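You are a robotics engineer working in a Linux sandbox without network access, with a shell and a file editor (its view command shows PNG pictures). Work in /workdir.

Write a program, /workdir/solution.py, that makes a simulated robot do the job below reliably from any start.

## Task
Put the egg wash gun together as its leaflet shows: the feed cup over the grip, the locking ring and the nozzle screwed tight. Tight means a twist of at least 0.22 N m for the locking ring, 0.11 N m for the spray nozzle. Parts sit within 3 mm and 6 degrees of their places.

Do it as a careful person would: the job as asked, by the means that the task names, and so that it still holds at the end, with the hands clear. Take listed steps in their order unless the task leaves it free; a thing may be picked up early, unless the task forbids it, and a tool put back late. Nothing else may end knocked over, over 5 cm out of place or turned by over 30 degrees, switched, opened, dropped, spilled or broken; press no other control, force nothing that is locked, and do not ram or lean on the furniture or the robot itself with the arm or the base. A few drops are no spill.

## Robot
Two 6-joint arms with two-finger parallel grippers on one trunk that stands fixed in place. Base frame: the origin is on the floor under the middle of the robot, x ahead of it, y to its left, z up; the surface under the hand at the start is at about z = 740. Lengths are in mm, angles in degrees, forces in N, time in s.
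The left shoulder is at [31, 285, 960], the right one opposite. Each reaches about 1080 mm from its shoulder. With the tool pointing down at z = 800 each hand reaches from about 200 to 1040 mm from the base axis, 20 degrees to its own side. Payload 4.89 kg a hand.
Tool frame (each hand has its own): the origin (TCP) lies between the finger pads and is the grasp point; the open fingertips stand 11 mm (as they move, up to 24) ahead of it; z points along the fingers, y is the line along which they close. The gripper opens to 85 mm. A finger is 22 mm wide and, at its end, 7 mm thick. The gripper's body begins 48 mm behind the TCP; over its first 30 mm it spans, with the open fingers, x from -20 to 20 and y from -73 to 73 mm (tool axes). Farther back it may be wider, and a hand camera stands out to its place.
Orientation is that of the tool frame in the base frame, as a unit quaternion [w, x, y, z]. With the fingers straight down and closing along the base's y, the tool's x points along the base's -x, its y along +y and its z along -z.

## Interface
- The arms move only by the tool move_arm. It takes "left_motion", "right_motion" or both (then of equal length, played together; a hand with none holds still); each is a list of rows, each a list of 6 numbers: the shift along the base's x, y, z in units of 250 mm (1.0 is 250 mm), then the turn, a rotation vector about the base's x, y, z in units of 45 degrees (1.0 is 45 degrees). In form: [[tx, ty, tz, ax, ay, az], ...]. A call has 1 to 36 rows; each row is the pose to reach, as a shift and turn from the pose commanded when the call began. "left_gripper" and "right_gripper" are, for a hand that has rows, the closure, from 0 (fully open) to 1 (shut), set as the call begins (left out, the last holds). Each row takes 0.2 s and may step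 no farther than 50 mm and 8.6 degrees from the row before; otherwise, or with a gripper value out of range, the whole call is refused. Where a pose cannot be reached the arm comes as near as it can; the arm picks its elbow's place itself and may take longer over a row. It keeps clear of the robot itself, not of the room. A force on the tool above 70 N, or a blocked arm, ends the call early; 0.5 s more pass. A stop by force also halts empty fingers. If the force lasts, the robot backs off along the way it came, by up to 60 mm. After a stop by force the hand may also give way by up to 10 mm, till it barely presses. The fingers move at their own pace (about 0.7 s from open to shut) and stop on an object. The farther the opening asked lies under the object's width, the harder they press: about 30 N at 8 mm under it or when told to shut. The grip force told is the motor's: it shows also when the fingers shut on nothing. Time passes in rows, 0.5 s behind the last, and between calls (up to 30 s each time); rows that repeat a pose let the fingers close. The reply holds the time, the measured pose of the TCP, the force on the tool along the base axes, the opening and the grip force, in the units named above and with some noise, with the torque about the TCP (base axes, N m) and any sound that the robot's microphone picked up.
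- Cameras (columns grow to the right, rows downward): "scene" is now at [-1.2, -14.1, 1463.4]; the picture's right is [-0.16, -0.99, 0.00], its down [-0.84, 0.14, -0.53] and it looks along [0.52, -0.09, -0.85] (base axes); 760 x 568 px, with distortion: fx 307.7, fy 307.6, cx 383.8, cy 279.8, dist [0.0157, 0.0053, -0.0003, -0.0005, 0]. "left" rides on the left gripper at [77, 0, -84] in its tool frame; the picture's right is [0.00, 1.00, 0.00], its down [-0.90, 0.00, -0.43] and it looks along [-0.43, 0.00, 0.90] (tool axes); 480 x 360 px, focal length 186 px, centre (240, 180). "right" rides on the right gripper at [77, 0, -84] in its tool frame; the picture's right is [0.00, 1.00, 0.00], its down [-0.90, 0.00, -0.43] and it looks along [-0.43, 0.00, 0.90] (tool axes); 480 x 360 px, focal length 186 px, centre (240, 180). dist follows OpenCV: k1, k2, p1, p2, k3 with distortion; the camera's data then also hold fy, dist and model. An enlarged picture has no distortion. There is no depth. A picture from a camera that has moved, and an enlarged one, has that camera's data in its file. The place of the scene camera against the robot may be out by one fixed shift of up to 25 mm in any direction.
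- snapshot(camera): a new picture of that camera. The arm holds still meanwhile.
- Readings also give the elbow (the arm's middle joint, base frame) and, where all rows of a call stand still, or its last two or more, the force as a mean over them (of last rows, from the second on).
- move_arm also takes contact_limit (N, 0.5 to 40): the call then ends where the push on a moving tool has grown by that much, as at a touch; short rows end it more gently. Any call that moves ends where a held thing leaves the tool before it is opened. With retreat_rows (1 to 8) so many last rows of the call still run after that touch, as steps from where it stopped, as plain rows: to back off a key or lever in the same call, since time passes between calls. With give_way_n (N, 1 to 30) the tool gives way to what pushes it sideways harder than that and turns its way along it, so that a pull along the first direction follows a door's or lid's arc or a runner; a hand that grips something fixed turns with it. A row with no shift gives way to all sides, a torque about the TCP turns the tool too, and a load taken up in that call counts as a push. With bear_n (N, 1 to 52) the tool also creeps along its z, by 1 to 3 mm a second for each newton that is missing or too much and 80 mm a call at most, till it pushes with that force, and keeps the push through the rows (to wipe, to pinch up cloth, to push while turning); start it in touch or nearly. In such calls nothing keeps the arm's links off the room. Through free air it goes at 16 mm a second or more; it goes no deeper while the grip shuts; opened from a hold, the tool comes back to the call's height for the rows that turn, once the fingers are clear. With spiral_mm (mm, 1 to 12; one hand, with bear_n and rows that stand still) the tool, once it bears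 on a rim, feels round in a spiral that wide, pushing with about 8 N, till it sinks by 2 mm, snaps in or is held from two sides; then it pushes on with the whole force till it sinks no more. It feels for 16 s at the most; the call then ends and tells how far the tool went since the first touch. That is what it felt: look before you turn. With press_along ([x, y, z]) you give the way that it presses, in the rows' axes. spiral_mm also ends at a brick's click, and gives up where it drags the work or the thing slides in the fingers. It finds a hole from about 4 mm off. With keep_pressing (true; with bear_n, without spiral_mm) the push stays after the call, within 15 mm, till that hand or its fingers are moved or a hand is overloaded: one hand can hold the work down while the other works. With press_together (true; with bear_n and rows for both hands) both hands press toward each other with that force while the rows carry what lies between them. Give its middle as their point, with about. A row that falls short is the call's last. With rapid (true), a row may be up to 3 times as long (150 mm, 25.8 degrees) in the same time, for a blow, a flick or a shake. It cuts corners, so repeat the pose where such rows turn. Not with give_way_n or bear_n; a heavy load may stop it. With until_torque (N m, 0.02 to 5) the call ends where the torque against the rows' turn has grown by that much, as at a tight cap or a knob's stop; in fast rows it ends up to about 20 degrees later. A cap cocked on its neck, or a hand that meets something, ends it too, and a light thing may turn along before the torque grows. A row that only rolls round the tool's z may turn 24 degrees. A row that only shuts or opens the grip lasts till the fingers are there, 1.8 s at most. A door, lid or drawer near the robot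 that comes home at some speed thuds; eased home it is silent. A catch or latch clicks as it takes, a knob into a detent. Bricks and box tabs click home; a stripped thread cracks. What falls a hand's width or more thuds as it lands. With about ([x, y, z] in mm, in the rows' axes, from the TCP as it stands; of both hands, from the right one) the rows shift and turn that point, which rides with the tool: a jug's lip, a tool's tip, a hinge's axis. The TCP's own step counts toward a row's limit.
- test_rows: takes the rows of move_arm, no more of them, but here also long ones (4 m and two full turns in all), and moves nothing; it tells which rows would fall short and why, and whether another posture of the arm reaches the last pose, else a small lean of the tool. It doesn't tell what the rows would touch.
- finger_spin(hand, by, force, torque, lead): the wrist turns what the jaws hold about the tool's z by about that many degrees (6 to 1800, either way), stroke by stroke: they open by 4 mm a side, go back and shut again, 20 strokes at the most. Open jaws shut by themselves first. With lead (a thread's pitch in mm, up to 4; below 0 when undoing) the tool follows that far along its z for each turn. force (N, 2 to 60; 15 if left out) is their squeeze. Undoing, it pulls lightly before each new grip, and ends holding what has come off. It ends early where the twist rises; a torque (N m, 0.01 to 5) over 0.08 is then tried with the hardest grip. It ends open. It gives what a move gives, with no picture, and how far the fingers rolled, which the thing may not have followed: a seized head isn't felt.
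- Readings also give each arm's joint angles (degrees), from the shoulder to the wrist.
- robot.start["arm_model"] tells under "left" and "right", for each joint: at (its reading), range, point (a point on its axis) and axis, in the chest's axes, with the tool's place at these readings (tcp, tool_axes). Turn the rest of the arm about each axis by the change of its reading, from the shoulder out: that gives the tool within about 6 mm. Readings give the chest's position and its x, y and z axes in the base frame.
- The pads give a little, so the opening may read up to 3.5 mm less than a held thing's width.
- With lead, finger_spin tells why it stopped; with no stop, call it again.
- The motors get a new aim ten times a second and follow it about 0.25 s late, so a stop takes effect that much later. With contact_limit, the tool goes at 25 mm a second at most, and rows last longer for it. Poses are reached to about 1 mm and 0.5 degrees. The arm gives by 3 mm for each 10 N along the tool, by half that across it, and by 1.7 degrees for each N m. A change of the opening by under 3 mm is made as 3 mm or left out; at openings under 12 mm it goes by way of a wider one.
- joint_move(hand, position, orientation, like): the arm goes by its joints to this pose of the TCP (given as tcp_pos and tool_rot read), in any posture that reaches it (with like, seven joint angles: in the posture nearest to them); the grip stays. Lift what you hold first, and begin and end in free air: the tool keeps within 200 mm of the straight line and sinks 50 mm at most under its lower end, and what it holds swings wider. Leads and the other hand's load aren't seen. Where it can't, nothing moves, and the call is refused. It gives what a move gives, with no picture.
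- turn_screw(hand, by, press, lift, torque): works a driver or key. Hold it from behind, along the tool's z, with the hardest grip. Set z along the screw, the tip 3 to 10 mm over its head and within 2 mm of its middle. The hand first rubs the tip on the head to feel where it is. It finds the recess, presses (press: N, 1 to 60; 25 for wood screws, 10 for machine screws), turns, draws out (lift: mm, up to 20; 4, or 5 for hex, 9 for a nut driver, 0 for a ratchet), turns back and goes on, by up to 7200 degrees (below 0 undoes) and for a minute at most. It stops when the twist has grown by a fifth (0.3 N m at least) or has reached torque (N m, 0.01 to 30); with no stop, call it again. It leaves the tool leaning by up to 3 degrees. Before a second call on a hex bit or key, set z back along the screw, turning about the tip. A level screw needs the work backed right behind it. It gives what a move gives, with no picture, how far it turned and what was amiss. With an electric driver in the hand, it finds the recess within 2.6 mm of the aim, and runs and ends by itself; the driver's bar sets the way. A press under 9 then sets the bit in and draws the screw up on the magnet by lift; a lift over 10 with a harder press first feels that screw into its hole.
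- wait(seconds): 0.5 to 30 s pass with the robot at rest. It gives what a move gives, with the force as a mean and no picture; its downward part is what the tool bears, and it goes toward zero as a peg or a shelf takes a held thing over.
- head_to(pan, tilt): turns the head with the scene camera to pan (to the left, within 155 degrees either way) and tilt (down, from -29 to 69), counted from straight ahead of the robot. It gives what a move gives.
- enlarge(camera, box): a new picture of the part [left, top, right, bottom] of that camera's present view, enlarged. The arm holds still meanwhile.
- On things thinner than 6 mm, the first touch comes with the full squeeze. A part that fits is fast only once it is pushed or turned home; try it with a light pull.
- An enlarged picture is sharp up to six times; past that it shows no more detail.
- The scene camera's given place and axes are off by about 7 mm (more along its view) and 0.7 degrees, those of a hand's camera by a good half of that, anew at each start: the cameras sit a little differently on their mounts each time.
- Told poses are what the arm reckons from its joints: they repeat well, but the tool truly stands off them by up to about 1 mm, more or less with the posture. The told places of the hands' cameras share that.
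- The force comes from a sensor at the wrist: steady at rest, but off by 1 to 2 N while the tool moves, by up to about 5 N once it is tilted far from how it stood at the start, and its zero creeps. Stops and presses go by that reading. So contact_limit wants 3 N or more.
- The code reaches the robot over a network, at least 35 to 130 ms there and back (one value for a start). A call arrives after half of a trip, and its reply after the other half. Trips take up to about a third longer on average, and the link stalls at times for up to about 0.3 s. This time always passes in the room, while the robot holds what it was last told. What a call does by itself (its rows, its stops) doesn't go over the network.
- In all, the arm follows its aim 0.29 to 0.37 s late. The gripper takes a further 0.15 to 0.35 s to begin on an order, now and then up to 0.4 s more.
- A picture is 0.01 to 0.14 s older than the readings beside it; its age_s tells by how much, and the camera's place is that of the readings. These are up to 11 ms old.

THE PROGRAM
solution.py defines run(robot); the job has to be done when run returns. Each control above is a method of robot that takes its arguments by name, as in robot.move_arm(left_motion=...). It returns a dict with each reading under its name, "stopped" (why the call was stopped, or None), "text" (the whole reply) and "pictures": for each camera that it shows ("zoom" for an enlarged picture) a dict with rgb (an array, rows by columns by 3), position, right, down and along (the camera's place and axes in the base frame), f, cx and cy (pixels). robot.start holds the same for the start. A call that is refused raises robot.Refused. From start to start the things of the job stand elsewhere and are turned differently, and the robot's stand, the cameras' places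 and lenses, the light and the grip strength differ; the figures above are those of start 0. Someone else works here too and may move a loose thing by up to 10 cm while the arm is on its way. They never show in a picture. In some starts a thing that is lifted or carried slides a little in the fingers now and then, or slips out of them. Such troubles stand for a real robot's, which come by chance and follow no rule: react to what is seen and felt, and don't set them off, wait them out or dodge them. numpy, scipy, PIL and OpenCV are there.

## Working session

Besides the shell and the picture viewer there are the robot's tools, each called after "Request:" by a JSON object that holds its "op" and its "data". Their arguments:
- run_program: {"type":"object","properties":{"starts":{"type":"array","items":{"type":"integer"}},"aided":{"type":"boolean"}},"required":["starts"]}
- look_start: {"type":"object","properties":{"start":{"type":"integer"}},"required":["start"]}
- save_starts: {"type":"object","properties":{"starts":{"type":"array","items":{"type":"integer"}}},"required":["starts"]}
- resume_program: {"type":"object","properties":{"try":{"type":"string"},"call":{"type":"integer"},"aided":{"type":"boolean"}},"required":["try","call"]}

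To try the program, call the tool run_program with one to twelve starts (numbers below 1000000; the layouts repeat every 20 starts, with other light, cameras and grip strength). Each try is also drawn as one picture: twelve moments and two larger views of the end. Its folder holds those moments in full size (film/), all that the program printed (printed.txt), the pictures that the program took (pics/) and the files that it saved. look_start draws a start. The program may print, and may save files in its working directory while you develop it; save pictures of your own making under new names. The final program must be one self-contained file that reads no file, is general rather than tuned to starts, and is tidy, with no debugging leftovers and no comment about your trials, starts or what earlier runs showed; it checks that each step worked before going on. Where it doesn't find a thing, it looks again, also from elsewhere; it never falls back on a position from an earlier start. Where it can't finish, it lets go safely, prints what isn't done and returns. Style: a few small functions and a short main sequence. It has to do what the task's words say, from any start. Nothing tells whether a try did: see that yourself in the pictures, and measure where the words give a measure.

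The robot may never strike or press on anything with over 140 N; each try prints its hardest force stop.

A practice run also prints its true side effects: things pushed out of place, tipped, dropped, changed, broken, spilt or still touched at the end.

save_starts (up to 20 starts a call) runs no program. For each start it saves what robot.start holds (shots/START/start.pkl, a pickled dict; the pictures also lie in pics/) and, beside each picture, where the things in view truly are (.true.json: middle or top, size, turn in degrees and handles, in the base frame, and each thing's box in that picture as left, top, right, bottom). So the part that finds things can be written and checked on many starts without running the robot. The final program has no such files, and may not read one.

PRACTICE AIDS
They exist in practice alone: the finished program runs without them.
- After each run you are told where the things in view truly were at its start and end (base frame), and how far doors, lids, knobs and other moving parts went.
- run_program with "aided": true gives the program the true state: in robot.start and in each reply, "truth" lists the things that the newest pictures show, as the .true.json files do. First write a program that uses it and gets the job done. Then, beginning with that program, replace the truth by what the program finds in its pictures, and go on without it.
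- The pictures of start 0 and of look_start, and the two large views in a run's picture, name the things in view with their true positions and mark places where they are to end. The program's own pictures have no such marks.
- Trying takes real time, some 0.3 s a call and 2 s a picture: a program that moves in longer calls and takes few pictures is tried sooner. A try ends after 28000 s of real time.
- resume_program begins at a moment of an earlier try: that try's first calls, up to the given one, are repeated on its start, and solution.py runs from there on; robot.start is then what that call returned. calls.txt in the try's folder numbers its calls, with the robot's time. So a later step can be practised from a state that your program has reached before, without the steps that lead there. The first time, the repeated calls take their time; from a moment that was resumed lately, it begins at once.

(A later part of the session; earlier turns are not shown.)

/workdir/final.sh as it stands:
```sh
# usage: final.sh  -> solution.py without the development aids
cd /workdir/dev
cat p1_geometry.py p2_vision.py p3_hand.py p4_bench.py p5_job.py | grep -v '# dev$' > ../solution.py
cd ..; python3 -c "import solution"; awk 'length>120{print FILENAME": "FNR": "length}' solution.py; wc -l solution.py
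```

```bash
cd /workdir; sh final.sh; cat solution.py | sed -n 1,420p
```

```text
1219 solution.py
"""Puts the egg wash gun together: piston, spring, barrel, ring, cup, valve, nozzle.

Lengths are in mm, angles in degrees, and poses are 4 x 4 matrices in the base frame.
Things are found and measured by fitting the edges of simple solid models to the pictures.
"""
from collections import Counter, namedtuple
from contextlib import suppress
from functools import lru_cache
from itertools import permutations

import cv2
import numpy as np
from numpy.linalg import inv, norm
from scipy.optimize import least_squares
from scipy.spatial.transform import Rotation

TABLE = 740.0


# ---------------------------------------------------------------- poses and shapes

def frame(shift=(0, 0, 0), turn=(0, 0, 0)):
    pose = np.eye(4)
    pose[:3, :3] = Rotation.from_rotvec(turn, degrees=True).as_matrix()
    pose[:3, 3] = shift
    return pose


def at(x=0, y=0, z=0, yaw=0):
    return frame((x, y, z), (0, 0, yaw))


def apply(pose, points):
    return np.asarray(points, float) @ pose[:3, :3].T + pose[:3, 3]


def unit(v):
    return v / np.maximum(norm(v, axis=-1, keepdims=True), 1e-9)


def wrap(angle):
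    return (angle + 180) % 360 - 180


def bearing(v):
    return np.degrees(np.arctan2(v[1], v[0]))


def turn_of(pose):
    return Rotation.from_matrix(pose[:3, :3]).as_rotvec(degrees=True)


def pitched(angle):
    return frame(turn=(0, angle, 0))


def spun(pose, point, yaw):
    """The pose turned about the upright through the point."""
    return at(*point, yaw) @ frame(-point) @ pose


def lifted(pose, height):
    return at(z=max(0, height - pose[2, 3])) @ pose


def tool_at(point, yaw):
    """Fingers down; at yaw 0 the camera is on the robot's side."""
    return at(*point, yaw) @ pitched(180)


def yaw_of(pose):
    return bearing(pose[:2, 0])


def tilt_of(pose):
    return np.degrees(np.arccos(np.clip(pose[2, 2], -1, 1)))


def lies(pose):
    return abs(pose[2, 2]) < 0.7


def ramp(value, low, high):
    return np.clip((value - low) / (high - low), 0, 1)


def grid(span, step, axes=((1, 0, 0), (0, 1, 0))):
    steps = np.arange(-(span // step), span // step + 1) * step
    return np.stack(np.meshgrid(*[steps] * len(axes)), -1).reshape(-1, len(axes)) @ np.array(axes, float)


# A shape is a tuple of solids.
Solid = namedtuple("Solid", "z0 z1 r0 r1 sides x y half_width hole")


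def rod(z0, z1, r0, r1=None, sides=0, hole=False):
    """A round or hexagonal piece on the z axis, with radii r0 below and r1 above."""
    return Solid(z0, z1, r0, r0 if r1 is None else r1, sides, 0, 0, 0, hole)


def block(x0, x1, width, z0, z1, y=0):
    return Solid(z0, z1, (x1 - x0) / 2, (x1 - x0) / 2, 4, (x0 + x1) / 2, y, width / 2, False)


def raised(shape, dz):
    return tuple(s._replace(z0=s.z0 + dz, z1=s.z1 + dz) for s in shape)


def distance(shape, points):
    """About how far the points lie outside the shape; negative inside it."""
    outer = inner = np.inf
    for s in shape:
        x, y, z = np.abs(points[..., 0] - s.x), np.abs(points[..., 1] - s.y), points[..., 2]
        r = s.r0 if s.r0 == s.r1 else s.r0 + (s.r1 - s.r0) * ramp(z, s.z0, s.z1)
        if s.sides == 4:
            side = np.maximum(x - r, y - s.half_width)
        else:
            side = (np.maximum(x, x / 2 + y * 0.866) if s.sides == 6 else np.hypot(x, y)) - r
        ends = np.maximum(s.z0 - z, z - s.z1)
        if s.hole:
            inner = np.minimum(inner, np.maximum(side, ends - 0.4))
        else:
            outer = np.minimum(outer, np.maximum(side, ends))
    return np.maximum(outer, -inner)


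def edges_of(shape, step, eye=None):
    """Points on the shape's edges, and on its silhouette from the eye, with their directions."""
    starts, ends = [], []
    for s in shape:
        if s.sides == 4:
            corners = np.array([(1, 1), (-1, 1), (-1, -1), (1, -1)]) * (1, s.half_width / s.r0)
        else:
            n = s.sides or max(12, int(6.3 * max(s.r0, s.r1) / step))
            a = (np.arange(n) + 0.5) * 2 * np.pi / n
            corners = np.c_[np.cos(a), np.sin(a)] / np.cos(np.pi / n)

        def rims(c):
            return [np.c_[c * r + (s.x, s.y), np.full(len(c), z)] for z, r in ((s.z0, s.r0), (s.z1, s.r1))]

        starts += rims(corners)
        ends += rims(np.roll(corners, 1, 0))
        if not s.sides and eye is not None:
            cosine = (s.r0 + (s.r1 - s.r0) * (eye[2] - s.z0) / (s.z1 - s.z0)) / norm(eye[:2])
            if abs(cosine) >= 1 or s.hole:
                continue
            a = np.arctan2(eye[1], eye[0]) + np.arccos(cosine) * np.array([1, -1])
            corners = np.c_[np.cos(a), np.sin(a)]
        starts.append(rims(corners)[0])
        ends.append(rims(corners)[1])
    starts, spans = np.vstack(starts), np.vstack(ends) - np.vstack(starts)
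    counts = np.maximum(1, norm(spans, axis=1) / step).astype(int)
    line = np.repeat(np.arange(len(counts)), counts)
    share = np.concatenate([(np.arange(n) + 0.5) / n for n in counts])
    points = starts[line] + spans[line] * share[:, None]
    keep = np.sort(np.unique(points.round(1), axis=0, return_index=True)[1])
    return points[keep], unit(spans[line][keep])


@lru_cache(None)
def rims_of(shape):
    return edges_of(shape, 4)[0]


@lru_cache(None)
def bulk_of(shape):
    """Points that fill the shape."""
    rims = rims_of(shape)
    axes = [np.arange(low, high, 6) for low, high in zip(rims.min(0), rims.max(0))]
    points = np.stack(np.meshgrid(*axes), -1).reshape(-1, 3)
    return np.vstack([rims, points[distance(shape, points) <= 0]])


def top_of(shape):
    return max(s.z1 for s in shape)


def size_of(shape):
    return np.ptp(rims_of(shape), axis=0).max()


def middle_of(shape):
    return (rims_of(shape).min(0) + rims_of(shape).max(0)) / 2


def outline(shape, pose, eye, step, others=()):
    """The edges that show from the eye, in the shape's frame. Other (shape, pose) may hide some."""
    eye = apply(inv(pose), eye)
    points, ways = edges_of(shape, step, eye)
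    rays = points[:, None] + unit(eye - points)[:, None] * np.geomspace(0.3, 130, 44)[:, None]
    shows = (distance(shape, points) < 0.3) & (distance(shape, rays).min(1) > -0.08)
    for other, other_pose in others:
        shows[shows] = distance(other, apply(inv(other_pose) @ pose, rays[shows, 6:])).min(1) > -0.08
    return points[shows], ways[shows]


# ---------------------------------------------------------------- the things of the job

MOUTH = (rod(91.9, 92, 19.4), rod(91.9, 92, 12.96, sides=6, hole=True))
HEAD = (rod(72, 77, 31), rod(77, 79, 31, 29), rod(79, 91, 20), rod(91, 92, 20, 19.4),
        rod(89.5, 92, 11.3, 12.96, sides=6, hole=True), rod(73, 89.5, 11.3, sides=6, hole=True))
BODY = HEAD + (block(-35, 35, 65, 1, 72), block(35, 125, 31, 10, 46), block(40, 74, 13, 46, 57),
               block(125, 157, 57, 0, 72))
EYE = (rod(16.4, 33.1, 15.05), rod(16.4, 33.1, 9.3, sides=6, hole=True), block(13, 33.3, 15.2, 18, 31.5))
STEEL = (-0.13, -0.2, 0)

Thing = namedtuple("Thing", [
    "name", "shape",
    "tone",  # its colour against the wood, see View.tones
    "tilts",  # of its axis, in the ways that it can rest; the usual one first
    "period",  # of its yaw; 15 if it is round
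    "hold",  # when it stands: x and z of the fingertips, and its width between them
    "waist",  # when it lies: the lowest and highest z for the fingers, and its width between them
    "loose", "seat",  # its height on the gun when it is let go, and in the end
    "leeway",  # if it stops this much higher, it is caught on an edge
    "pitch", "twist",  # of its thread, in mm and N m
], defaults=((0,), 15) + (None,) * 7)

GUN = Thing("gun", BODY, (-0.7, 0.25, -0.15), period=360)
LEAFLET = Thing("leaflet", (block(0, 7, 420, 0, 306),), (-0.17, -0.22, 0.15), (30,), period=360)
PISTON = Thing(
    "piston", (rod(0, 4.4, 10), rod(4.4, 50.4, 4), rod(50.4, 52.5, 4, 2.85)),
    STEEL, (0, 97), hold=(0, 32, 8), waist=(29, 50, 8), loose=66.2, seat=66.2, leeway=4)
SPRING = Thing(
    "spring", (rod(0, 20, 7.2), rod(0, 20, 5.8, hole=True)),
    STEEL, (0, 90), hold=(0, 7, 14.4), waist=(2, 20, 14.4), loose=92, seat=70.6, leeway=12)
BARREL = Thing(
    "pump barrel", (rod(0, 15.5, 11, sides=6), rod(15.5, 19.8, 17), rod(19.8, 38.7, 12),
                    rod(38.7, 57.8, 9.05, sides=6), rod(57.8, 59.3, 9.05, 7.75, sides=6),
                    rod(59.3, 71.2, 7.75), rod(71.2, 72.2, 7.75, 6.8), rod(68.3, 72.2, 5.3, hole=True)),
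    (0.3, 0.7, -0.2), (0, 77, 100), 60, hold=(0, 41.5, 18), waist=(41, 58, 18), loose=76.5, seat=76.5, leeway=4)
RING = Thing(
    "locking ring", (rod(0, 20.4, 24.9), rod(20.4, 21.6, 24.9, 23.85),
                     rod(18, 21.6, 12.6, hole=True), rod(0, 18, 20.3, hole=True)),
    (-0.14, -0.24, -0.28), (0, 90, 180), hold=(0, 6, 49.8), waist=(2, 20, 49.8), loose=85.7, seat=79.5, leeway=3,
    pitch=2, twist=0.22)
CUP = Thing(
    "feed cup", EYE + (block(33.3, 42, 49, 0.5, 49.5), block(42, 102, 46, 2, 48)),
    (-0.55, -0.7, -0.1), (0,), 360, hold=(66, 14, 49), loose=99, seat=99.5, leeway=4)
VALVE = Thing(
    "swirl valve", (rod(0, 4.3, 3.9), rod(4.3, 14.6, 6.4), rod(14.6, 16.8, 6.4, 4.6)),
    (0.8, -0.05, -0.16), (0, 90, 180), hold=(0, 6.5, 12.8), waist=(4.5, 14.6, 12.8), loose=144.3, seat=144.3, leeway=2)
NOZZLE = Thing(
    "spray nozzle", (rod(0, 23.4, 13.8), rod(23.4, 35.8, 13.8, 2.9),
                     rod(0, 1.5, 9.8, 8, hole=True), rod(1.5, 24, 8, hole=True)),
    STEEL, (90, 0), hold=(0, 12, 27.8), waist=(2, 23, 27.8), loose=143, seat=138.5, leeway=2, pitch=1.5, twist=0.11)
PARTS = (PISTON, SPRING, BARREL, RING, CUP, VALVE, NOZZLE)


def settled(thing, pose, point):
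    """The pose shifted so that the thing is on the table, with its middle above the point."""
    lowest = apply(pose, rims_of(thing.shape))[:, 2].min()
    return at(*(point[:2] - apply(pose, middle_of(thing.shape))[:2]), TABLE - lowest) @ pose


def resting(thing, tilt, point=(0, 0), yaw=0):
    return settled(thing, at(yaw=yaw) @ pitched(tilt), point)


def rests(thing, tilt):
    """All the poses that look different, at this tilt."""
    yaws = range(0, 360, 15) if tilt % 180 else range(0, thing.period if thing.period > 15 else 1, 6)
    return [resting(thing, tilt, yaw=yaw) for yaw in yaws]


def gun_with(parts):
    """The shape of the gun with these parts at these heights."""
    whole = sum((raised(part.shape, height) for part, height in parts.items()), BODY)
    return tuple(s for s in whole if not s.hole) if parts else BODY


# ---------------------------------------------------------------- fitting models to pictures

class View:
    """A picture without distortion, and the pose of its camera."""

    def __init__(self, picture, mount=np.eye(4), shift=(0, 0, 0)):
        self.rgb, self.f = picture["rgb"], picture["f"]
        self.centre = np.array([picture["cx"], picture["cy"]]) - 0.5
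        self.middle = np.array(self.rgb.shape[1::-1]) / 2
        self.told = np.eye(4)
        self.told[:3] = np.c_[picture["right"], picture["down"], picture["along"], picture["position"]]
        self.pose = frame(shift) @ self.told @ mount
        self.eye = self.pose[:3, 3]
        self.image = cv2.GaussianBlur(np.sqrt(self.rgb.astype(np.float32) / 255 + 0.02), (0, 0), 0.8)

    def pixels(self, points):
        q = apply(inv(self.pose), points)
        return q[..., :2] / q[..., 2:] * self.f + self.centre

    def ground(self, uv, z):
        """The point at height z that this pixel shows."""
        ray = self.pose[:3, :3] @ np.r_[(uv - self.centre) / self.f, 1]
        return self.eye + ray * (z - self.eye[2]) / ray[2]

    def trace(self, pose, points, ways):
        """Where edge points lie in the picture, and their normals there."""
        uv = self.pixels(apply(pose, points))
        return uv, unit(self.pixels(apply(pose, points + 0.1 * ways)) - uv)[:, ::-1] * (1, -1)

    def scale(self, point):
        """Pixels per mm at that point."""
        return self.f / apply(inv(self.pose), point)[2]

    def shows(self, uv):
        return ((uv > 2) & (uv < 2 * self.middle - 3)).all(-1)

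    def sample(self, uv, image=None):
        return cv2.remap(self.image if image is None else image, uv.astype(np.float32), None,
                         cv2.INTER_LINEAR, borderMode=cv2.BORDER_REPLICATE)

    def corners(self, shape, pose):
        """For each solid, the polygon that it covers in the picture, in eighths of a pixel."""
        solids = (apply(pose, rims_of((s,))) for s in shape if not s.hole)
        ahead = (points[apply(inv(self.pose), points)[:, 2] > 20] for points in solids)
        return [cv2.convexHull(np.int32(self.pixels(points) * 8))[:, 0] for points in ahead if len(points)]

    def tones(self, window, known=()):
        """Each pixel's log R/G, log G/B and brightness against its surroundings; 0 on known (shape, pose)."""
        free = np.ones(self.rgb.shape[:2], np.uint8)
        for shape, pose in known:
            for polygon in self.corners(shape, pose):
                cv2.fillConvexPoly(free, polygon, 0, shift=3)
        free = cv2.erode(free, np.ones((9, 9)))[..., None]
        logs = np.log(cv2.GaussianBlur(self.rgb.astype(np.float32), (0, 0), 1) + 10)
        tones = logs @ np.float32([[1, 0, 0.11], [-1, 1, 0.11], [0, -1, 0.11]])
        tones = (tones - np.median(tones[free[..., 0] > 0], 0)) * free
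        small = np.uint8(np.clip(tones[2::4, 2::4] * 200 + 128.5, 0, 255))
        around = cv2.medianBlur(small, int(window * self.scale(self.ground(self.middle, TABLE)) / 4) | 1)
        return (tones - (cv2.resize(np.float32(around), free.shape[1::-1]) - 128) / 200) * free

    def contrast(self, uv, normals, floor):
        """How clearly the picture changes across these edge points and not along them, from 0 to 1."""
        across, along = (norm(self.sample(uv + way) - self.sample(uv - way), axis=2)
                         for way in (normals, normals[:, ::-1] * (1, -1)))
        return np.maximum(across - 2 * along, 0) / (across + floor)

    def nearest_edges(self, uv, normals, reach):
        """How far along each normal the picture has an edge, and how sure that is."""
        t = np.arange(-reach - 1, reach + 1.01, 0.5)
        profile = self.sample(uv[:, None] + normals[:, None] * t[:, None])
        slope, t = norm(profile[:, 2:] - profile[:, :-2], axis=2), t[2:-2]
        before, peak, after = slope[:, :-2], slope[:, 1:-1], slope[:, 2:]
        merit = np.where((peak >= before) & (peak > after), np.sqrt(peak) * np.exp(-(t / reach) ** 2), 0)
        i = np.arange(len(uv)), merit.argmax(1)
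        offset = t[i[1]] + 0.25 * (before[i] - after[i]) / np.minimum(before[i] - 2 * peak[i] + after[i], -1e-6)
        weight = np.where((merit[i] > 0) & self.shows(uv), np.minimum(peak[i] / 0.04, 1) ** 2, 0)
        return np.where(weight > 0, offset, 0), weight


def search(view, shape, poses, shifts, step, others=()):
    """The one of these poses, at one of these shifts, whose outline lies best on edges."""
    best = (-1, poses[0])
    for pose in poses:
        points, ways = outline(shape, pose, view.eye, max(step, 1.5), others)
        if len(points) < 8:
            continue
        pick = np.linspace(0, len(points) - 1, min(len(points), 150)).astype(int)
        normals = view.trace(pose, points[pick], ways[pick])[1] * max(1, 0.6 * step * view.scale(pose[:3, 3]))
        scores = view.contrast(view.pixels(apply(pose, points[pick]) + shifts[:, None]), normals, 0.05).mean(1)
        if scores.max() > best[0]:
            best = (scores.max(), frame(shifts[scores.argmax()]) @ pose)
    return best[1]


def refine(view, shape, pose, slack, others=(), axes=np.eye(4)):
    """Draws the outline onto the nearest edges. slack tells how far it may shift along and turn about the axes."""
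    free = np.flatnonzero(slack)
    stiffness = np.diag((2 / np.array(slack, float)[free]) ** 2)
    pivot = frame(pose[:3, 3] - axes[:3, 3]) @ axes

    def moved(values):
        change = np.zeros(6)
        change[free] = values
        return pivot @ frame(change[:3], change[3:]) @ inv(pivot) @ pose

    x = np.zeros(len(free))
    for reach in (5, 4, 3, 2, 2):
        points, ways = outline(shape, moved(x), view.eye, max(0.6, 3 / view.scale(pose[:3, 3])), others)
        if len(points) < 8:
            break
        uv, normals = view.trace(moved(x), points, ways)
        offset, sure = view.nearest_edges(uv, normals, reach)
        slopes = np.array([((view.pixels(apply(moved(x + 0.01 * e), points)) - uv) * normals).sum(1) / 0.01
                           for e in np.eye(len(x))]).T
        dx = np.zeros(len(x))
        for _ in range(5):
            weighted = slopes.T * sure / (1 + ((slopes @ dx - offset) * 3 / reach) ** 2) ** 2
            dx = np.linalg.solve(weighted @ slopes + stiffness, weighted @ offset - stiffness @ x)
        x += dx
    return moved(x)


def match(view, shape, pose, others=()):
    """How much of the outline lies on edges, from 0 to 1."""
    scale = view.scale(pose[:3, 3])
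    uv, normals = view.trace(pose, *outline(shape, pose, view.eye, max(0.6, 3 / scale), others))
    shows = view.shows(uv)
    if shows.sum() < max(8, len(uv) / 4):
        return 0
    near = uv + normals * np.linspace(-1, 1, 5)[:, None, None] * max(0.7, 0.4 * scale)
    return view.contrast(near, normals * max(1, 0.3 * scale), 0.01).max(0)[shows].mean()


def best_of(fits):
    return max(fits, key=lambda fit: fit[0], default=(0, None))


def fit(view, shape, pose, span, turn, others=()):
    """Fits a shape that rests within span mm and turn degrees of the pose: (match, pose)."""
    step, turn_step = max(0.8, span / 14), max(3, turn / 6)
    turned = [spun(pose, apply(pose, middle_of(shape)), yaw) for yaw in grid(turn, turn_step, [[1]])[:, 0]]
    poses = [refine(view, shape, start, (3, 3, 0, 0, 0, min(turn, turn_step)), others)
             for start in (pose, search(view, shape, turned, grid(span, step), step, others))]
    exact, blocks = (tuple(s for s in shape if (s.sides == 4) == kind) for kind in (False, True))
    if exact and blocks:  # the blocks' edges are rounded, so the other pieces have the last word
        poses = [refine(view, exact, pose, (1, 1, 0, 0, 0, 1.5), [*others, (blocks, pose)]) for pose in poses]
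    return best_of((match(view, shape, pose, others), pose) for pose in poses)
```

```bash
cd /workdir; sed -n 420,860p solution.py
```

```text
def overlay(view, evidence, shape, pose):
    """Slides the shape's silhouette to where it best covers the evidence: (score, pose)."""
    polygons = view.corners(shape, pose)
    band = int(8 * view.scale(pose[:3, 3])) + 1
    low, high = np.vstack(polygons).min(0) // 8 - band, np.vstack(polygons).max(0) // 8 + band + 1
    mask = np.zeros((high - low)[::-1], np.float32)
    for polygon in polygons:
        cv2.fillConvexPoly(mask, np.int32(polygon - low * 8), 1, shift=3)
    reach = int(0.4 * max(mask.shape))
    patch = cv2.getRectSubPix(evidence, (high - low + 2 * reach).tolist(), ((low + high - 1) / 2).tolist())
    surplus = cv2.matchTemplate(patch, 2 * mask - cv2.dilate(mask, np.ones((2 * band + 1,) * 2)), cv2.TM_CCORR)
    scores = np.sqrt(np.maximum(surplus / mask.sum(), 0)) * cv2.matchTemplate(patch, mask, cv2.TM_CCOEFF_NORMED)
    _, score, _, corner = cv2.minMaxLoc(scores)
    middle = apply(pose, middle_of(shape))
    return score, frame(view.ground(view.pixels(middle) + corner - reach, middle[2]) - middle) @ pose


def spot(view, tones, thing, poses, count=4):
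    """Where the thing may rest in one of these poses, by colour and silhouette: [(score, pose)]."""
    strength, along = norm(tones, axis=2) + 1e-6, tones @ np.float32(unit(np.array(thing.tone)))
    alike = np.float32(ramp(along, 0, norm(thing.tone)) * ramp(along / strength, 0.6, 0.9))
    evidence = np.float32(alike + (1 - alike) * ramp(strength, 0.04, 0.16) / 2)
    middle = middle_of(thing.shape)
    size = np.median(np.ptp(rims_of(thing.shape), axis=0)) * view.scale(view.ground(view.middle, TABLE)) / 3.5
    blobs = cv2.GaussianBlur(alike, (0, 0), size) - cv2.GaussianBlur(alike, (0, 0), 2.5 * size)
    peaks = np.argwhere((blobs > 0.07) & (blobs == cv2.dilate(blobs, np.ones((int(5 * size) | 1,) * 2))))
    found = []
    for peak in sorted(peaks, key=lambda p: -blobs[tuple(p)]):
        point = view.ground(peak[::-1], apply(poses[0], middle)[2])
        if 200 < point[0] < (1000 if thing is LEAFLET else 880) and abs(point[1]) < 460 and len(found) < count:
            pose = best_of(overlay(view, evidence, thing.shape, at(*point[:2]) @ pose) for pose in poses)[1]
            found.append(overlay(view, evidence, thing.shape, pose))
    return found


# ---------------------------------------------------------------- the hands

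class Failed(Exception):
    """A step did not work."""


CAMERA = np.array([[0, -0.902, -0.431, 77], [1, 0, 0, 0], [0, -0.431, 0.902, -84], [0, 0, 0, 1]])
WRIST = (block(-20, 20, 80, -100, -48), rod(-200, -98, 38), rod(-300, -200, 50),
         block(-55, -30, 36, -123, -83), block(35, 99, 44, -120, -83))


def fingertips(opening):
    """How far the fingertips stand ahead of the TCP."""
    return 24.3 - 13.3 * (max(opening - 5, 0) / 80) ** 2.2


def fingers(opening):
    """The shape of the fingers and their links, in the tool frame."""
    tip, side = fingertips(opening), opening / 2
    return tuple(solid for way in (1, -1) for solid in (
        block(-11, 11, 7, tip - 38, tip, way * (side + 3.5)), block(-11, 11, 8, tip - 38, tip - 6, way * (side + 10)),
        block(-17, 17, 30, tip - 62, tip - 40, way * (side + 18)),
        block(-20, 20, 20, -95, tip - 62, way * (55 + opening / 10))))


class Hand:
    """One arm with its gripper and its camera."""

    def __init__(self, robot, name):
        self.robot, self.name = robot, name
        self.side = 1 if name == "left" else -1
        self.shoulder = np.add(robot.start["arm_model"][name]["point"][0], robot.start["chest position"])
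        self.mount = np.eye(4)  # the camera's true pose against its told one
        self.load, self.held = None, None  # the part in the fingers, and its pose in the tool frame
        self.asked = 85  # the opening that was asked for
        self.mishaps = 0
        self.read(robot.start)

    def read(self, reply):
        w, x, y, z = reply[self.name + "_tool_rot"]
        self.pose = frame(reply[self.name + "_tcp_pos"], Rotation.from_quat([x, y, z, w]).as_rotvec(True))
        self.opening = reply[self.name + "_opening"]
        return reply

    def holds(self):
        return self.opening > self.asked + 2

    def wrist(self, point, z):
        """For a tool at this point with this z: the axes of the two joints before the last, and where they meet."""
        out = (point - 242 * z - self.shoulder)[:2]
        across = at(yaw=bearing(out) + self.side * np.degrees(np.arcsin(134 / max(norm(out), 150))))[:3, 1]
        outward = unit(np.cross(z, across))
        return across, outward, point - 242 * z - 100 * outward

    def roll(self, tool):
        """The angle of the last joint."""
        outward = self.wrist(tool[:3, 3], tool[:3, 2])[1]
        return np.degrees(np.arctan2(np.cross(outward, tool[:3, 0]) @ tool[:3, 2], -outward @ tool[:3, 0]))

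    def rolled(self, point, z=(0, 0, -1), roll=0):
        """The tool's pose at this point with this z and this angle of the last joint."""
        tool, z = frame(point), unit(np.array(z, float))
        x = -self.wrist(tool[:3, 3], z)[1]
        tool[:3, :3] = np.c_[x, np.cross(z, x), z]
        return tool @ at(yaw=-roll)

    def reaches(self, tool):
        across, _, joint = self.wrist(tool[:3, 3], tool[:3, 2])
        out, up = np.cross(joint - self.shoulder, across)[2], (joint - self.shoulder)[2]
        from_other = norm((apply(tool, (0, 0, -242)) - self.shoulder * (1, -1, 1))[:2])
        return (out > 90 and np.hypot(out, up) < 795 and from_other > 330
                and abs(across @ tool[:3, 2]) < 0.85 and abs(self.roll(tool)) < 171)

    def gap(self, tool, opening, points):
        """How far the hand at this pose stays from the points and from the table."""
        across, _, joint = self.wrist(tool[:3, 3], tool[:3, 2])
        housings = joint + np.outer((0, 127), self.side * across)
        return min(distance(WRIST + fingers(opening), apply(inv(tool), points)).min(),
                   distance(self.load.shape, apply(inv(tool @ self.held), points)).min() if self.load else np.inf,
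                   norm(points[::5, None] - housings, axis=2).min() - 70,
                   apply(tool, rims_of(WRIST))[:, 2].min() - TABLE - 5, joint[2] - TABLE - 80)

    def path(self, start, goal, step=40):
        """Poses along a straight line, with the last joint kept within its range."""
        ends = [np.r_[tool[:3, 3], tool[:3, 2], self.roll(tool)] for tool in (start, goal)]

        def line(n):
            return [self.rolled(s[:3], s[3:6], s[6]) for s in np.linspace(*ends, n + 1)]

        rough = line(10)
        turn = max(norm(turn_of(b @ inv(a))) for a, b in zip(rough, rough[1:])) * 10
        return line(int(max(norm(goal[:3, 3] - start[:3, 3]) / step, turn / 7.5)) + 1)[1:]

    def play(self, poses, **options):
        """Plays the poses; returns why the arm stopped, if it did."""
        for first in range(0, len(poses), 20):
            batch = poses[first:first + 20] + [poses[first:first + 20][-1]] * 2
            rows = [[*(p - self.pose)[:3, 3] / 250, *turn_of(p @ inv(self.pose)) / 45] for p in batch]
            try:
                reply = self.read(self.robot.move_arm(**{self.name + "_motion": np.array(rows).tolist()}, **options))
            except self.robot.Refused as refusal:
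                raise Failed(f"a move was refused: {refusal}") from refusal
            if reply["stopped"] or norm((self.pose - batch[-1])[:3, 3]) > 15:
                return reply["stopped"] or "the arm fell short"
        return None

    def move(self, *goals, step=40):
        poses = [self.pose]
        for goal in goals:
            if np.abs(goal - poses[-1]).max() > 1e-3:
                poses += self.path(poses[-1], goal, step) + [goal]
        stopped = self.play(poses[1:])
        if stopped:
            raise Failed(stopped)

    def feel(self, goal, step=5):
        """Goes slowly to the goal, or until it touches something."""
        return self.play(self.path(self.pose, goal, step), contact_limit=6)

    def wiggle_down(self, force):
        """Presses down, feeling round for a way past an edge."""
        self.play([self.pose], bear_n=force, spiral_mm=3, press_along=[0, 0, -1])

    def rise(self, height, step=15):
        self.move(at(z=height) @ self.pose, step=step)

    def travel(self, goal, height):
        """Up to this height, across, and down to the goal."""
        corners = [self.within_reach(lifted(end, height)) for end in (self.pose, goal)]
        self.move(*corners, goal, step=20 if self.load else 40)

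    def grip(self, opening):
        self.asked = float(np.clip(opening, 0, 85))
        self.play([self.pose], **{self.name + "_gripper": 1 - self.asked / 85})

    def look(self, point, size):
        """An enlarged picture whose height spans about this size around the point."""
        q = apply(inv(self.pose @ CAMERA @ self.mount), point)
        half = np.array([4, 3]) * np.clip(round(186 * size / q[2] / 6), 10, 60)
        middle = np.clip(np.round((240, 180) + 186 * q[:2] / q[2]), half, (480, 360) - half)
        reply = self.robot.enlarge(camera=self.name, box=[int(v) for v in (*middle - half, *middle + half)])
        view = View(reply["pictures"]["zoom"], self.mount)
        view.hand = [(fingers(self.opening), self.pose)]
        if self.load:
            view.hand.append((self.load.shape, self.pose @ self.held))
        return view

    def calibrate(self, gun):
        """Finds how the camera sits on the hand from several views of the gun's mouth."""
        mouth, sights = apply(gun, (0, 0, 92)), []
        for roll, height, back in ((0, 200, -30), (-70, 200, -70), (-70, 70, 0), (-25, 70, -30), (25, 70, 0),
                                   (70, 70, -30), (70, 150, -70), (35, 200, 10)):
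            self.move(self.within_reach(self.rolled(mouth + (0, 0, height), roll=roll) @ at(back)))
            view = self.look(mouth, 80)
            poses = [frame(unit(view.eye - mouth) * depth) @ gun for depth in range(-18, 19, 3)]
            pose = refine(view, MOUTH, search(view, MOUTH, poses, grid(18, 0.8), 0.8), (5, 5, 5, 0, 0, 3))
            if match(view, MOUTH, pose) > 0.6:
                sights.append((view.told, apply(inv(view.pose) @ pose, (0, 0, 92))))

        def errors(x):
            pairs = [(apply(inv(told @ frame(x[:3], x[3:6])), (*x[6:], mouth[2])), seen) for told, seen in sights]
            misses = [(*(e[:2] - s[:2] * e[2] / s[2]), 0.3 * (e[2] - s[2])) for e, s in pairs]
            return np.r_[np.ravel(misses), 0.2 * x[3:6]]

        best = least_squares(errors, np.r_[np.zeros(6), mouth[:2]], loss="cauchy", f_scale=0.3)
        if np.sum(norm(best.fun[:-3].reshape(-1, 3), axis=1) < 0.6) < 6:
            raise Failed("the views of the gun's mouth did not agree")
        self.mount = frame(best.x[:3], best.x[3:6])

    def within_reach(self, tool):
        """The pose, or the nearest one that the arm reaches on the line to its shoulder."""
        way = np.r_[unit((tool[:3, 3] - self.shoulder)[:2]), 0]
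        for shift in sorted(range(-300, 200, 10), key=abs):
            if self.reaches(frame(way * shift) @ tool):
                return frame(way * shift) @ tool
        raise Failed("a place is out of reach")


# ---------------------------------------------------------------- finding things

HIGH = TABLE + 330  # from this height on a hand clears everything
RASTER = np.array([(x, y, TABLE) for y, way in ((300, 1), (100, -1), (-100, 1), (-300, -1))
                   for x in (280, 440, 600, 760)[::way]])
SEEN = 0.43  # the least match of a thing that is searched for
THERE = 0.3  # the least match of a thing whose place is known


def attempt(step, tries, mend):
    """Tries the step so many times, and mends things in between."""
    for count in range(1, tries + 1):
        try:
            if count > 1:
                mend()
            return step(count > 1)
        except Failed as error:
            if count == tries:
                raise


def find_leaflet(view):
    """The pose of the leaflet in the head camera's picture, or None."""
    poses = [resting(LEAFLET, *LEAFLET.tilts, yaw=yaw) for yaw in range(-60, 70, 4)]
    score, pose = best_of(spot(view, view.tones(1200), LEAFLET, poses))
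    if score < 0.45:
        return None
    middle = apply(pose, middle_of(LEAFLET.shape))
    poses = [frame(unit(view.eye - middle) * depth) @ spun(pose, middle, yaw)
             for yaw in range(-10, 11, 2) for depth in range(-30, 31, 15)]
    pose = refine(view, LEAFLET.shape, search(view, LEAFLET.shape, poses, grid(28, 4), 5), (20, 20, 20, 0, 0, 5))
    return frame(view.ground(view.pixels(pose[:3, 3]), TABLE) - pose[:3, 3]) @ pose


class Bench:
    """The two hands, and what is known of the things on the table."""

    def __init__(self, robot):
        self.robot = robot
        self.hands = Hand(robot, "left"), Hand(robot, "right")
        self.busy = self.hands[0]  # the hand that last took a part
        self.places = {}  # the poses of the things on the table
        self.built = {}  # the heights of the parts on the gun
        self.unsure = {}  # the height of a part that may be on the gun
        self.upset = set()  # the parts that may have been tipped over
        self.spots = []  # points that are known to be on the table
        self.misses = Counter()  # how many times in a row each thing was not found

    def shape_of(self, thing):
        return gun_with(self.built) if thing is GUN else thing.shape

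    def model_of(self, thing):
        """The shape to look for: the gun's mouth shows until the barrel covers it."""
        return self.shape_of(thing) if BARREL in self.built else thing.shape

    def tilts_of(self, thing):
        return thing.tilts if thing in self.upset else thing.tilts[:1]

    def least_match(self, thing):
        """A part that is not yet in its place spoils the gun's match."""
        return THERE if thing is GUN and self.unsure else SEEN

    def known(self, *but):
        """Shape and pose of all that is on the table, but for these things."""
        places = {thing: pose for thing, pose in self.places.items() if thing not in but}
        return [(self.shape_of(thing), pose) for thing, pose in places.items()] + [
            (part.shape, places[GUN] @ at(z=height)) for part, height in self.unsure.items() if GUN in places]

    def cloud(self, *but):
        return np.vstack([apply(pose, bulk_of(shape)) for shape, pose in self.known(*but)] + [(0, 0, 0)])

    def vacant(self, points, *but):
        return all(distance(shape, apply(inv(pose), points)).min() > 4 for shape, pose in self.known(*but))

    def in_sight(self, tool, point, *but):
        return self.vacant(np.linspace(point, (tool @ CAMERA)[:3, 3], 40), *but)

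    def free_spot(self, part):
        cloud = self.cloud(part)[:, :2]
        return max(self.spots, key=lambda spot: min(norm(cloud - spot, axis=1).min(), 160) - norm(spot - (480, 0)) / 10)

    def hand_for(self, point):
        return max(self.hands, key=lambda hand: (hand.load is not None, hand.side * point[1]))

    def park(self, hand):
        rest = tool_at((330, hand.side * 620, HIGH + 30), 0)
        if norm(hand.pose - rest) > 10:
            hand.travel(rest, rest[2, 3])

    def go(self, hand, goal):
        """Takes the hand over everything to the goal, or to as low above it as there is room."""
        self.park(self.hands[hand is self.hands[0]])
        cloud = self.cloud()

        def lowest(poses_at, height):
            while height < HIGH + 30 and any(hand.gap(pose, hand.opening, cloud) < 12 for pose in poses_at(height)):
                height += 20
            return height

        goal = lifted(goal, lowest(lambda z: [lifted(goal, z)], goal[2, 3]))
        above = lifted(goal, TABLE + top_of(self.shape_of(GUN)) + 35)
        least = max(above[2, 3], hand.pose[2, 3])
        hand.travel(above, lowest(lambda z: hand.path(lifted(hand.pose, z), lifted(goal, z)), least))
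        if above[2, 3] > goal[2, 3] and hand.feel(goal):
            raise Failed("the hand met something on its way down")

    def overview(self, point, size, hand=None):
        hand = hand or self.hand_for(point)
        self.go(hand, hand.within_reach(hand.rolled((*point[:2], HIGH))))
        return hand.look(point, size)

    def close_view(self, thing, point, yaw=None):
        """A picture of the point from above; with a yaw, one that looks aslant in about that direction."""
        hand, size = self.hand_for(point), size_of(self.model_of(thing)) + 60
        over = (*point[:2], np.clip(TABLE + size, TABLE + 150, HIGH))
        roll, back = (0, 0) if yaw is None else (hand.roll(tool_at(over, yaw)), 70)
        tools = [hand.within_reach(hand.rolled(over, roll=np.clip(wrap(roll + turn), -160, 160)) @ at(back))
                 for turn in (0, 40, -40, 80, -80, 130, -130)]
        self.go(hand, max(tools, key=lambda tool: self.in_sight(tool, point, thing)))
        return hand.look(point, size)

    def survey(self):
        """Finds the leaflet and the gun, calibrates the hands' cameras, and finds the parts."""
        for hand in self.hands:
            self.park(hand)
        for pan, tilt in ((0, 48), (15, 42), (-15, 54)):
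            self.robot.head_to(pan=pan, tilt=tilt)
            box = [0, 0, *self.robot.start["pictures"]["scene"]["rgb"].shape[1::-1]]
            view = View(self.robot.enlarge(camera="scene", box=box)["pictures"]["zoom"])
            leaflet = find_leaflet(view)
            if leaflet is not None:
                self.places[LEAFLET] = leaflet
                break
        guns = spot(view, view.tones(600, self.known()), GUN, rests(GUN, 0))
        if leaflet is not None:
            self.confirm(LEAFLET, leaflet, 60)
        if guns:
            self.places[GUN] = best_of(guns)[1]
        self.find_gun(moved=True)
        for hand in self.hands:
            attempt(lambda again: self.calibrate(hand), 3, self.find_gun)
        self.sweep(PARTS, RASTER)
        middles = [apply(pose, middle_of(shape))[:2] for shape, pose in self.known(LEAFLET)]
        self.spots = [share * a + (1 - share) * b for a, b in permutations(middles, 2) for share in (0.5, 0.8)]

    def calibrate(self, hand):
        self.overview(apply(self.places[GUN], (0, 0, 92)), 300, hand)
        hand.calibrate(self.places[GUN])

    def find_gun(self, moved=False):
        if not self.find(GUN, moved):
            raise Failed("the gun was not found")

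    def find(self, thing, moved=False):
        """Looks for the thing where it last was, then around there, then everywhere, and tells whether it found it."""
        last = self.places.pop(thing, None)
        if last is not None and (moved or not self.confirm(thing, last)):
            self.sweep([thing], [apply(last, middle_of(thing.shape))], 360)
        if thing not in self.places and self.misses[thing] < 4:
            self.sweep([thing], RASTER + self.misses[thing] % 2 * np.array([50, 70, 0]))
        self.misses[thing] = 0 if thing in self.places else self.misses[thing] + 1
        if self.misses[thing] == 1:
            self.upset.add(thing)
            self.review()
        return thing in self.places

    def review(self):
        """Forgets the parts that are no longer where they were: a missing thing may lie in their place."""
        for part in PARTS:
            if part in self.places and not self.confirm(part, self.places.pop(part)):
                self.upset.add(part)

    def sweep(self, things, points, size=260):
        """Looks for the things around these points."""
        candidates, tried = [], []
        for point in points:
            view = self.overview(point, size)
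            tones = view.tones(200, self.known() + view.hand)
            candidates += [(score, thing, pose) for thing in things for tilt in self.tilts_of(thing)
                           for score, pose in spot(view, tones, thing, rests(thing, tilt))]
        for score, thing, pose in sorted(candidates, key=lambda candidate: -candidate[0]):
            middle = apply(pose, middle_of(thing.shape))
            new = all(other is not thing or norm(point - middle) > 8 for other, point in tried)
            likely = score > 0.12 and self.vacant(middle) and len(tried) < 2 * len(things) + 6
            if thing not in self.places and new and likely:
                tried.append((thing, middle))
                with suppress(Failed):
                    self.confirm(thing, pose)

    def confirm(self, thing, pose, span=14):
        """Takes a close look whether the thing is at about this pose, and notes where it is."""
        shape = self.model_of(thing)
        if self.tilts_of(thing) in ((0,), LEAFLET.tilts):
            view = self.close_view(thing, apply(pose, middle_of(shape)))
            turn = {15: 0, 60: 30}.get(thing.period, 15)
            score, pose = fit(view, shape, pose, span, turn, self.known(thing) + view.hand)
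        else:
            score, pose = self.identify(thing, pose)
        found = score > self.least_match(thing) and self.vacant(apply(pose, middle_of(shape)), thing)
        if found:
            self.places[thing] = pose
        return found

    def identify(self, part, pose):
        """Tells from three views which way up and which way round a part rests near this pose: (match, pose)."""
        def fitted(view, pose, span, turn):
            turn *= lies(pose) or part.period > 15
            return fit(view, part.shape, pose, span, turn, self.known(part) + view.hand)

        views, fits = [], []
        for turn in (None, 0, 180):
            point = apply(pose, middle_of(part.shape))
            views.append(self.close_view(part, point, None if turn is None else bearing(pose[:2, 2]) + turn))
            fits += [fitted(views[-1], resting(part, tilt, point, yaw), 18, 30) for tilt in self.tilts_of(part)
                     for yaw in range(0, 360 if tilt % 180 else part.period, 60)]
            pose = best_of(fits)[1]
        guesses = sorted(fits, key=lambda guess: -guess[0])[:8]
        verdicts = [[fitted(view, pose, 4, 3) for view in views] for _, pose in guesses]
        return best_of((np.mean([score for score, _ in verdict]), best_of(verdict)[1]) for verdict in verdicts)


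# ---------------------------------------------------------------- planning

Grasp = namedtuple("Grasp", [
    "tool",  # the tool's pose in the part's frame
    "width",  # between the fingers
    "flaw",
```

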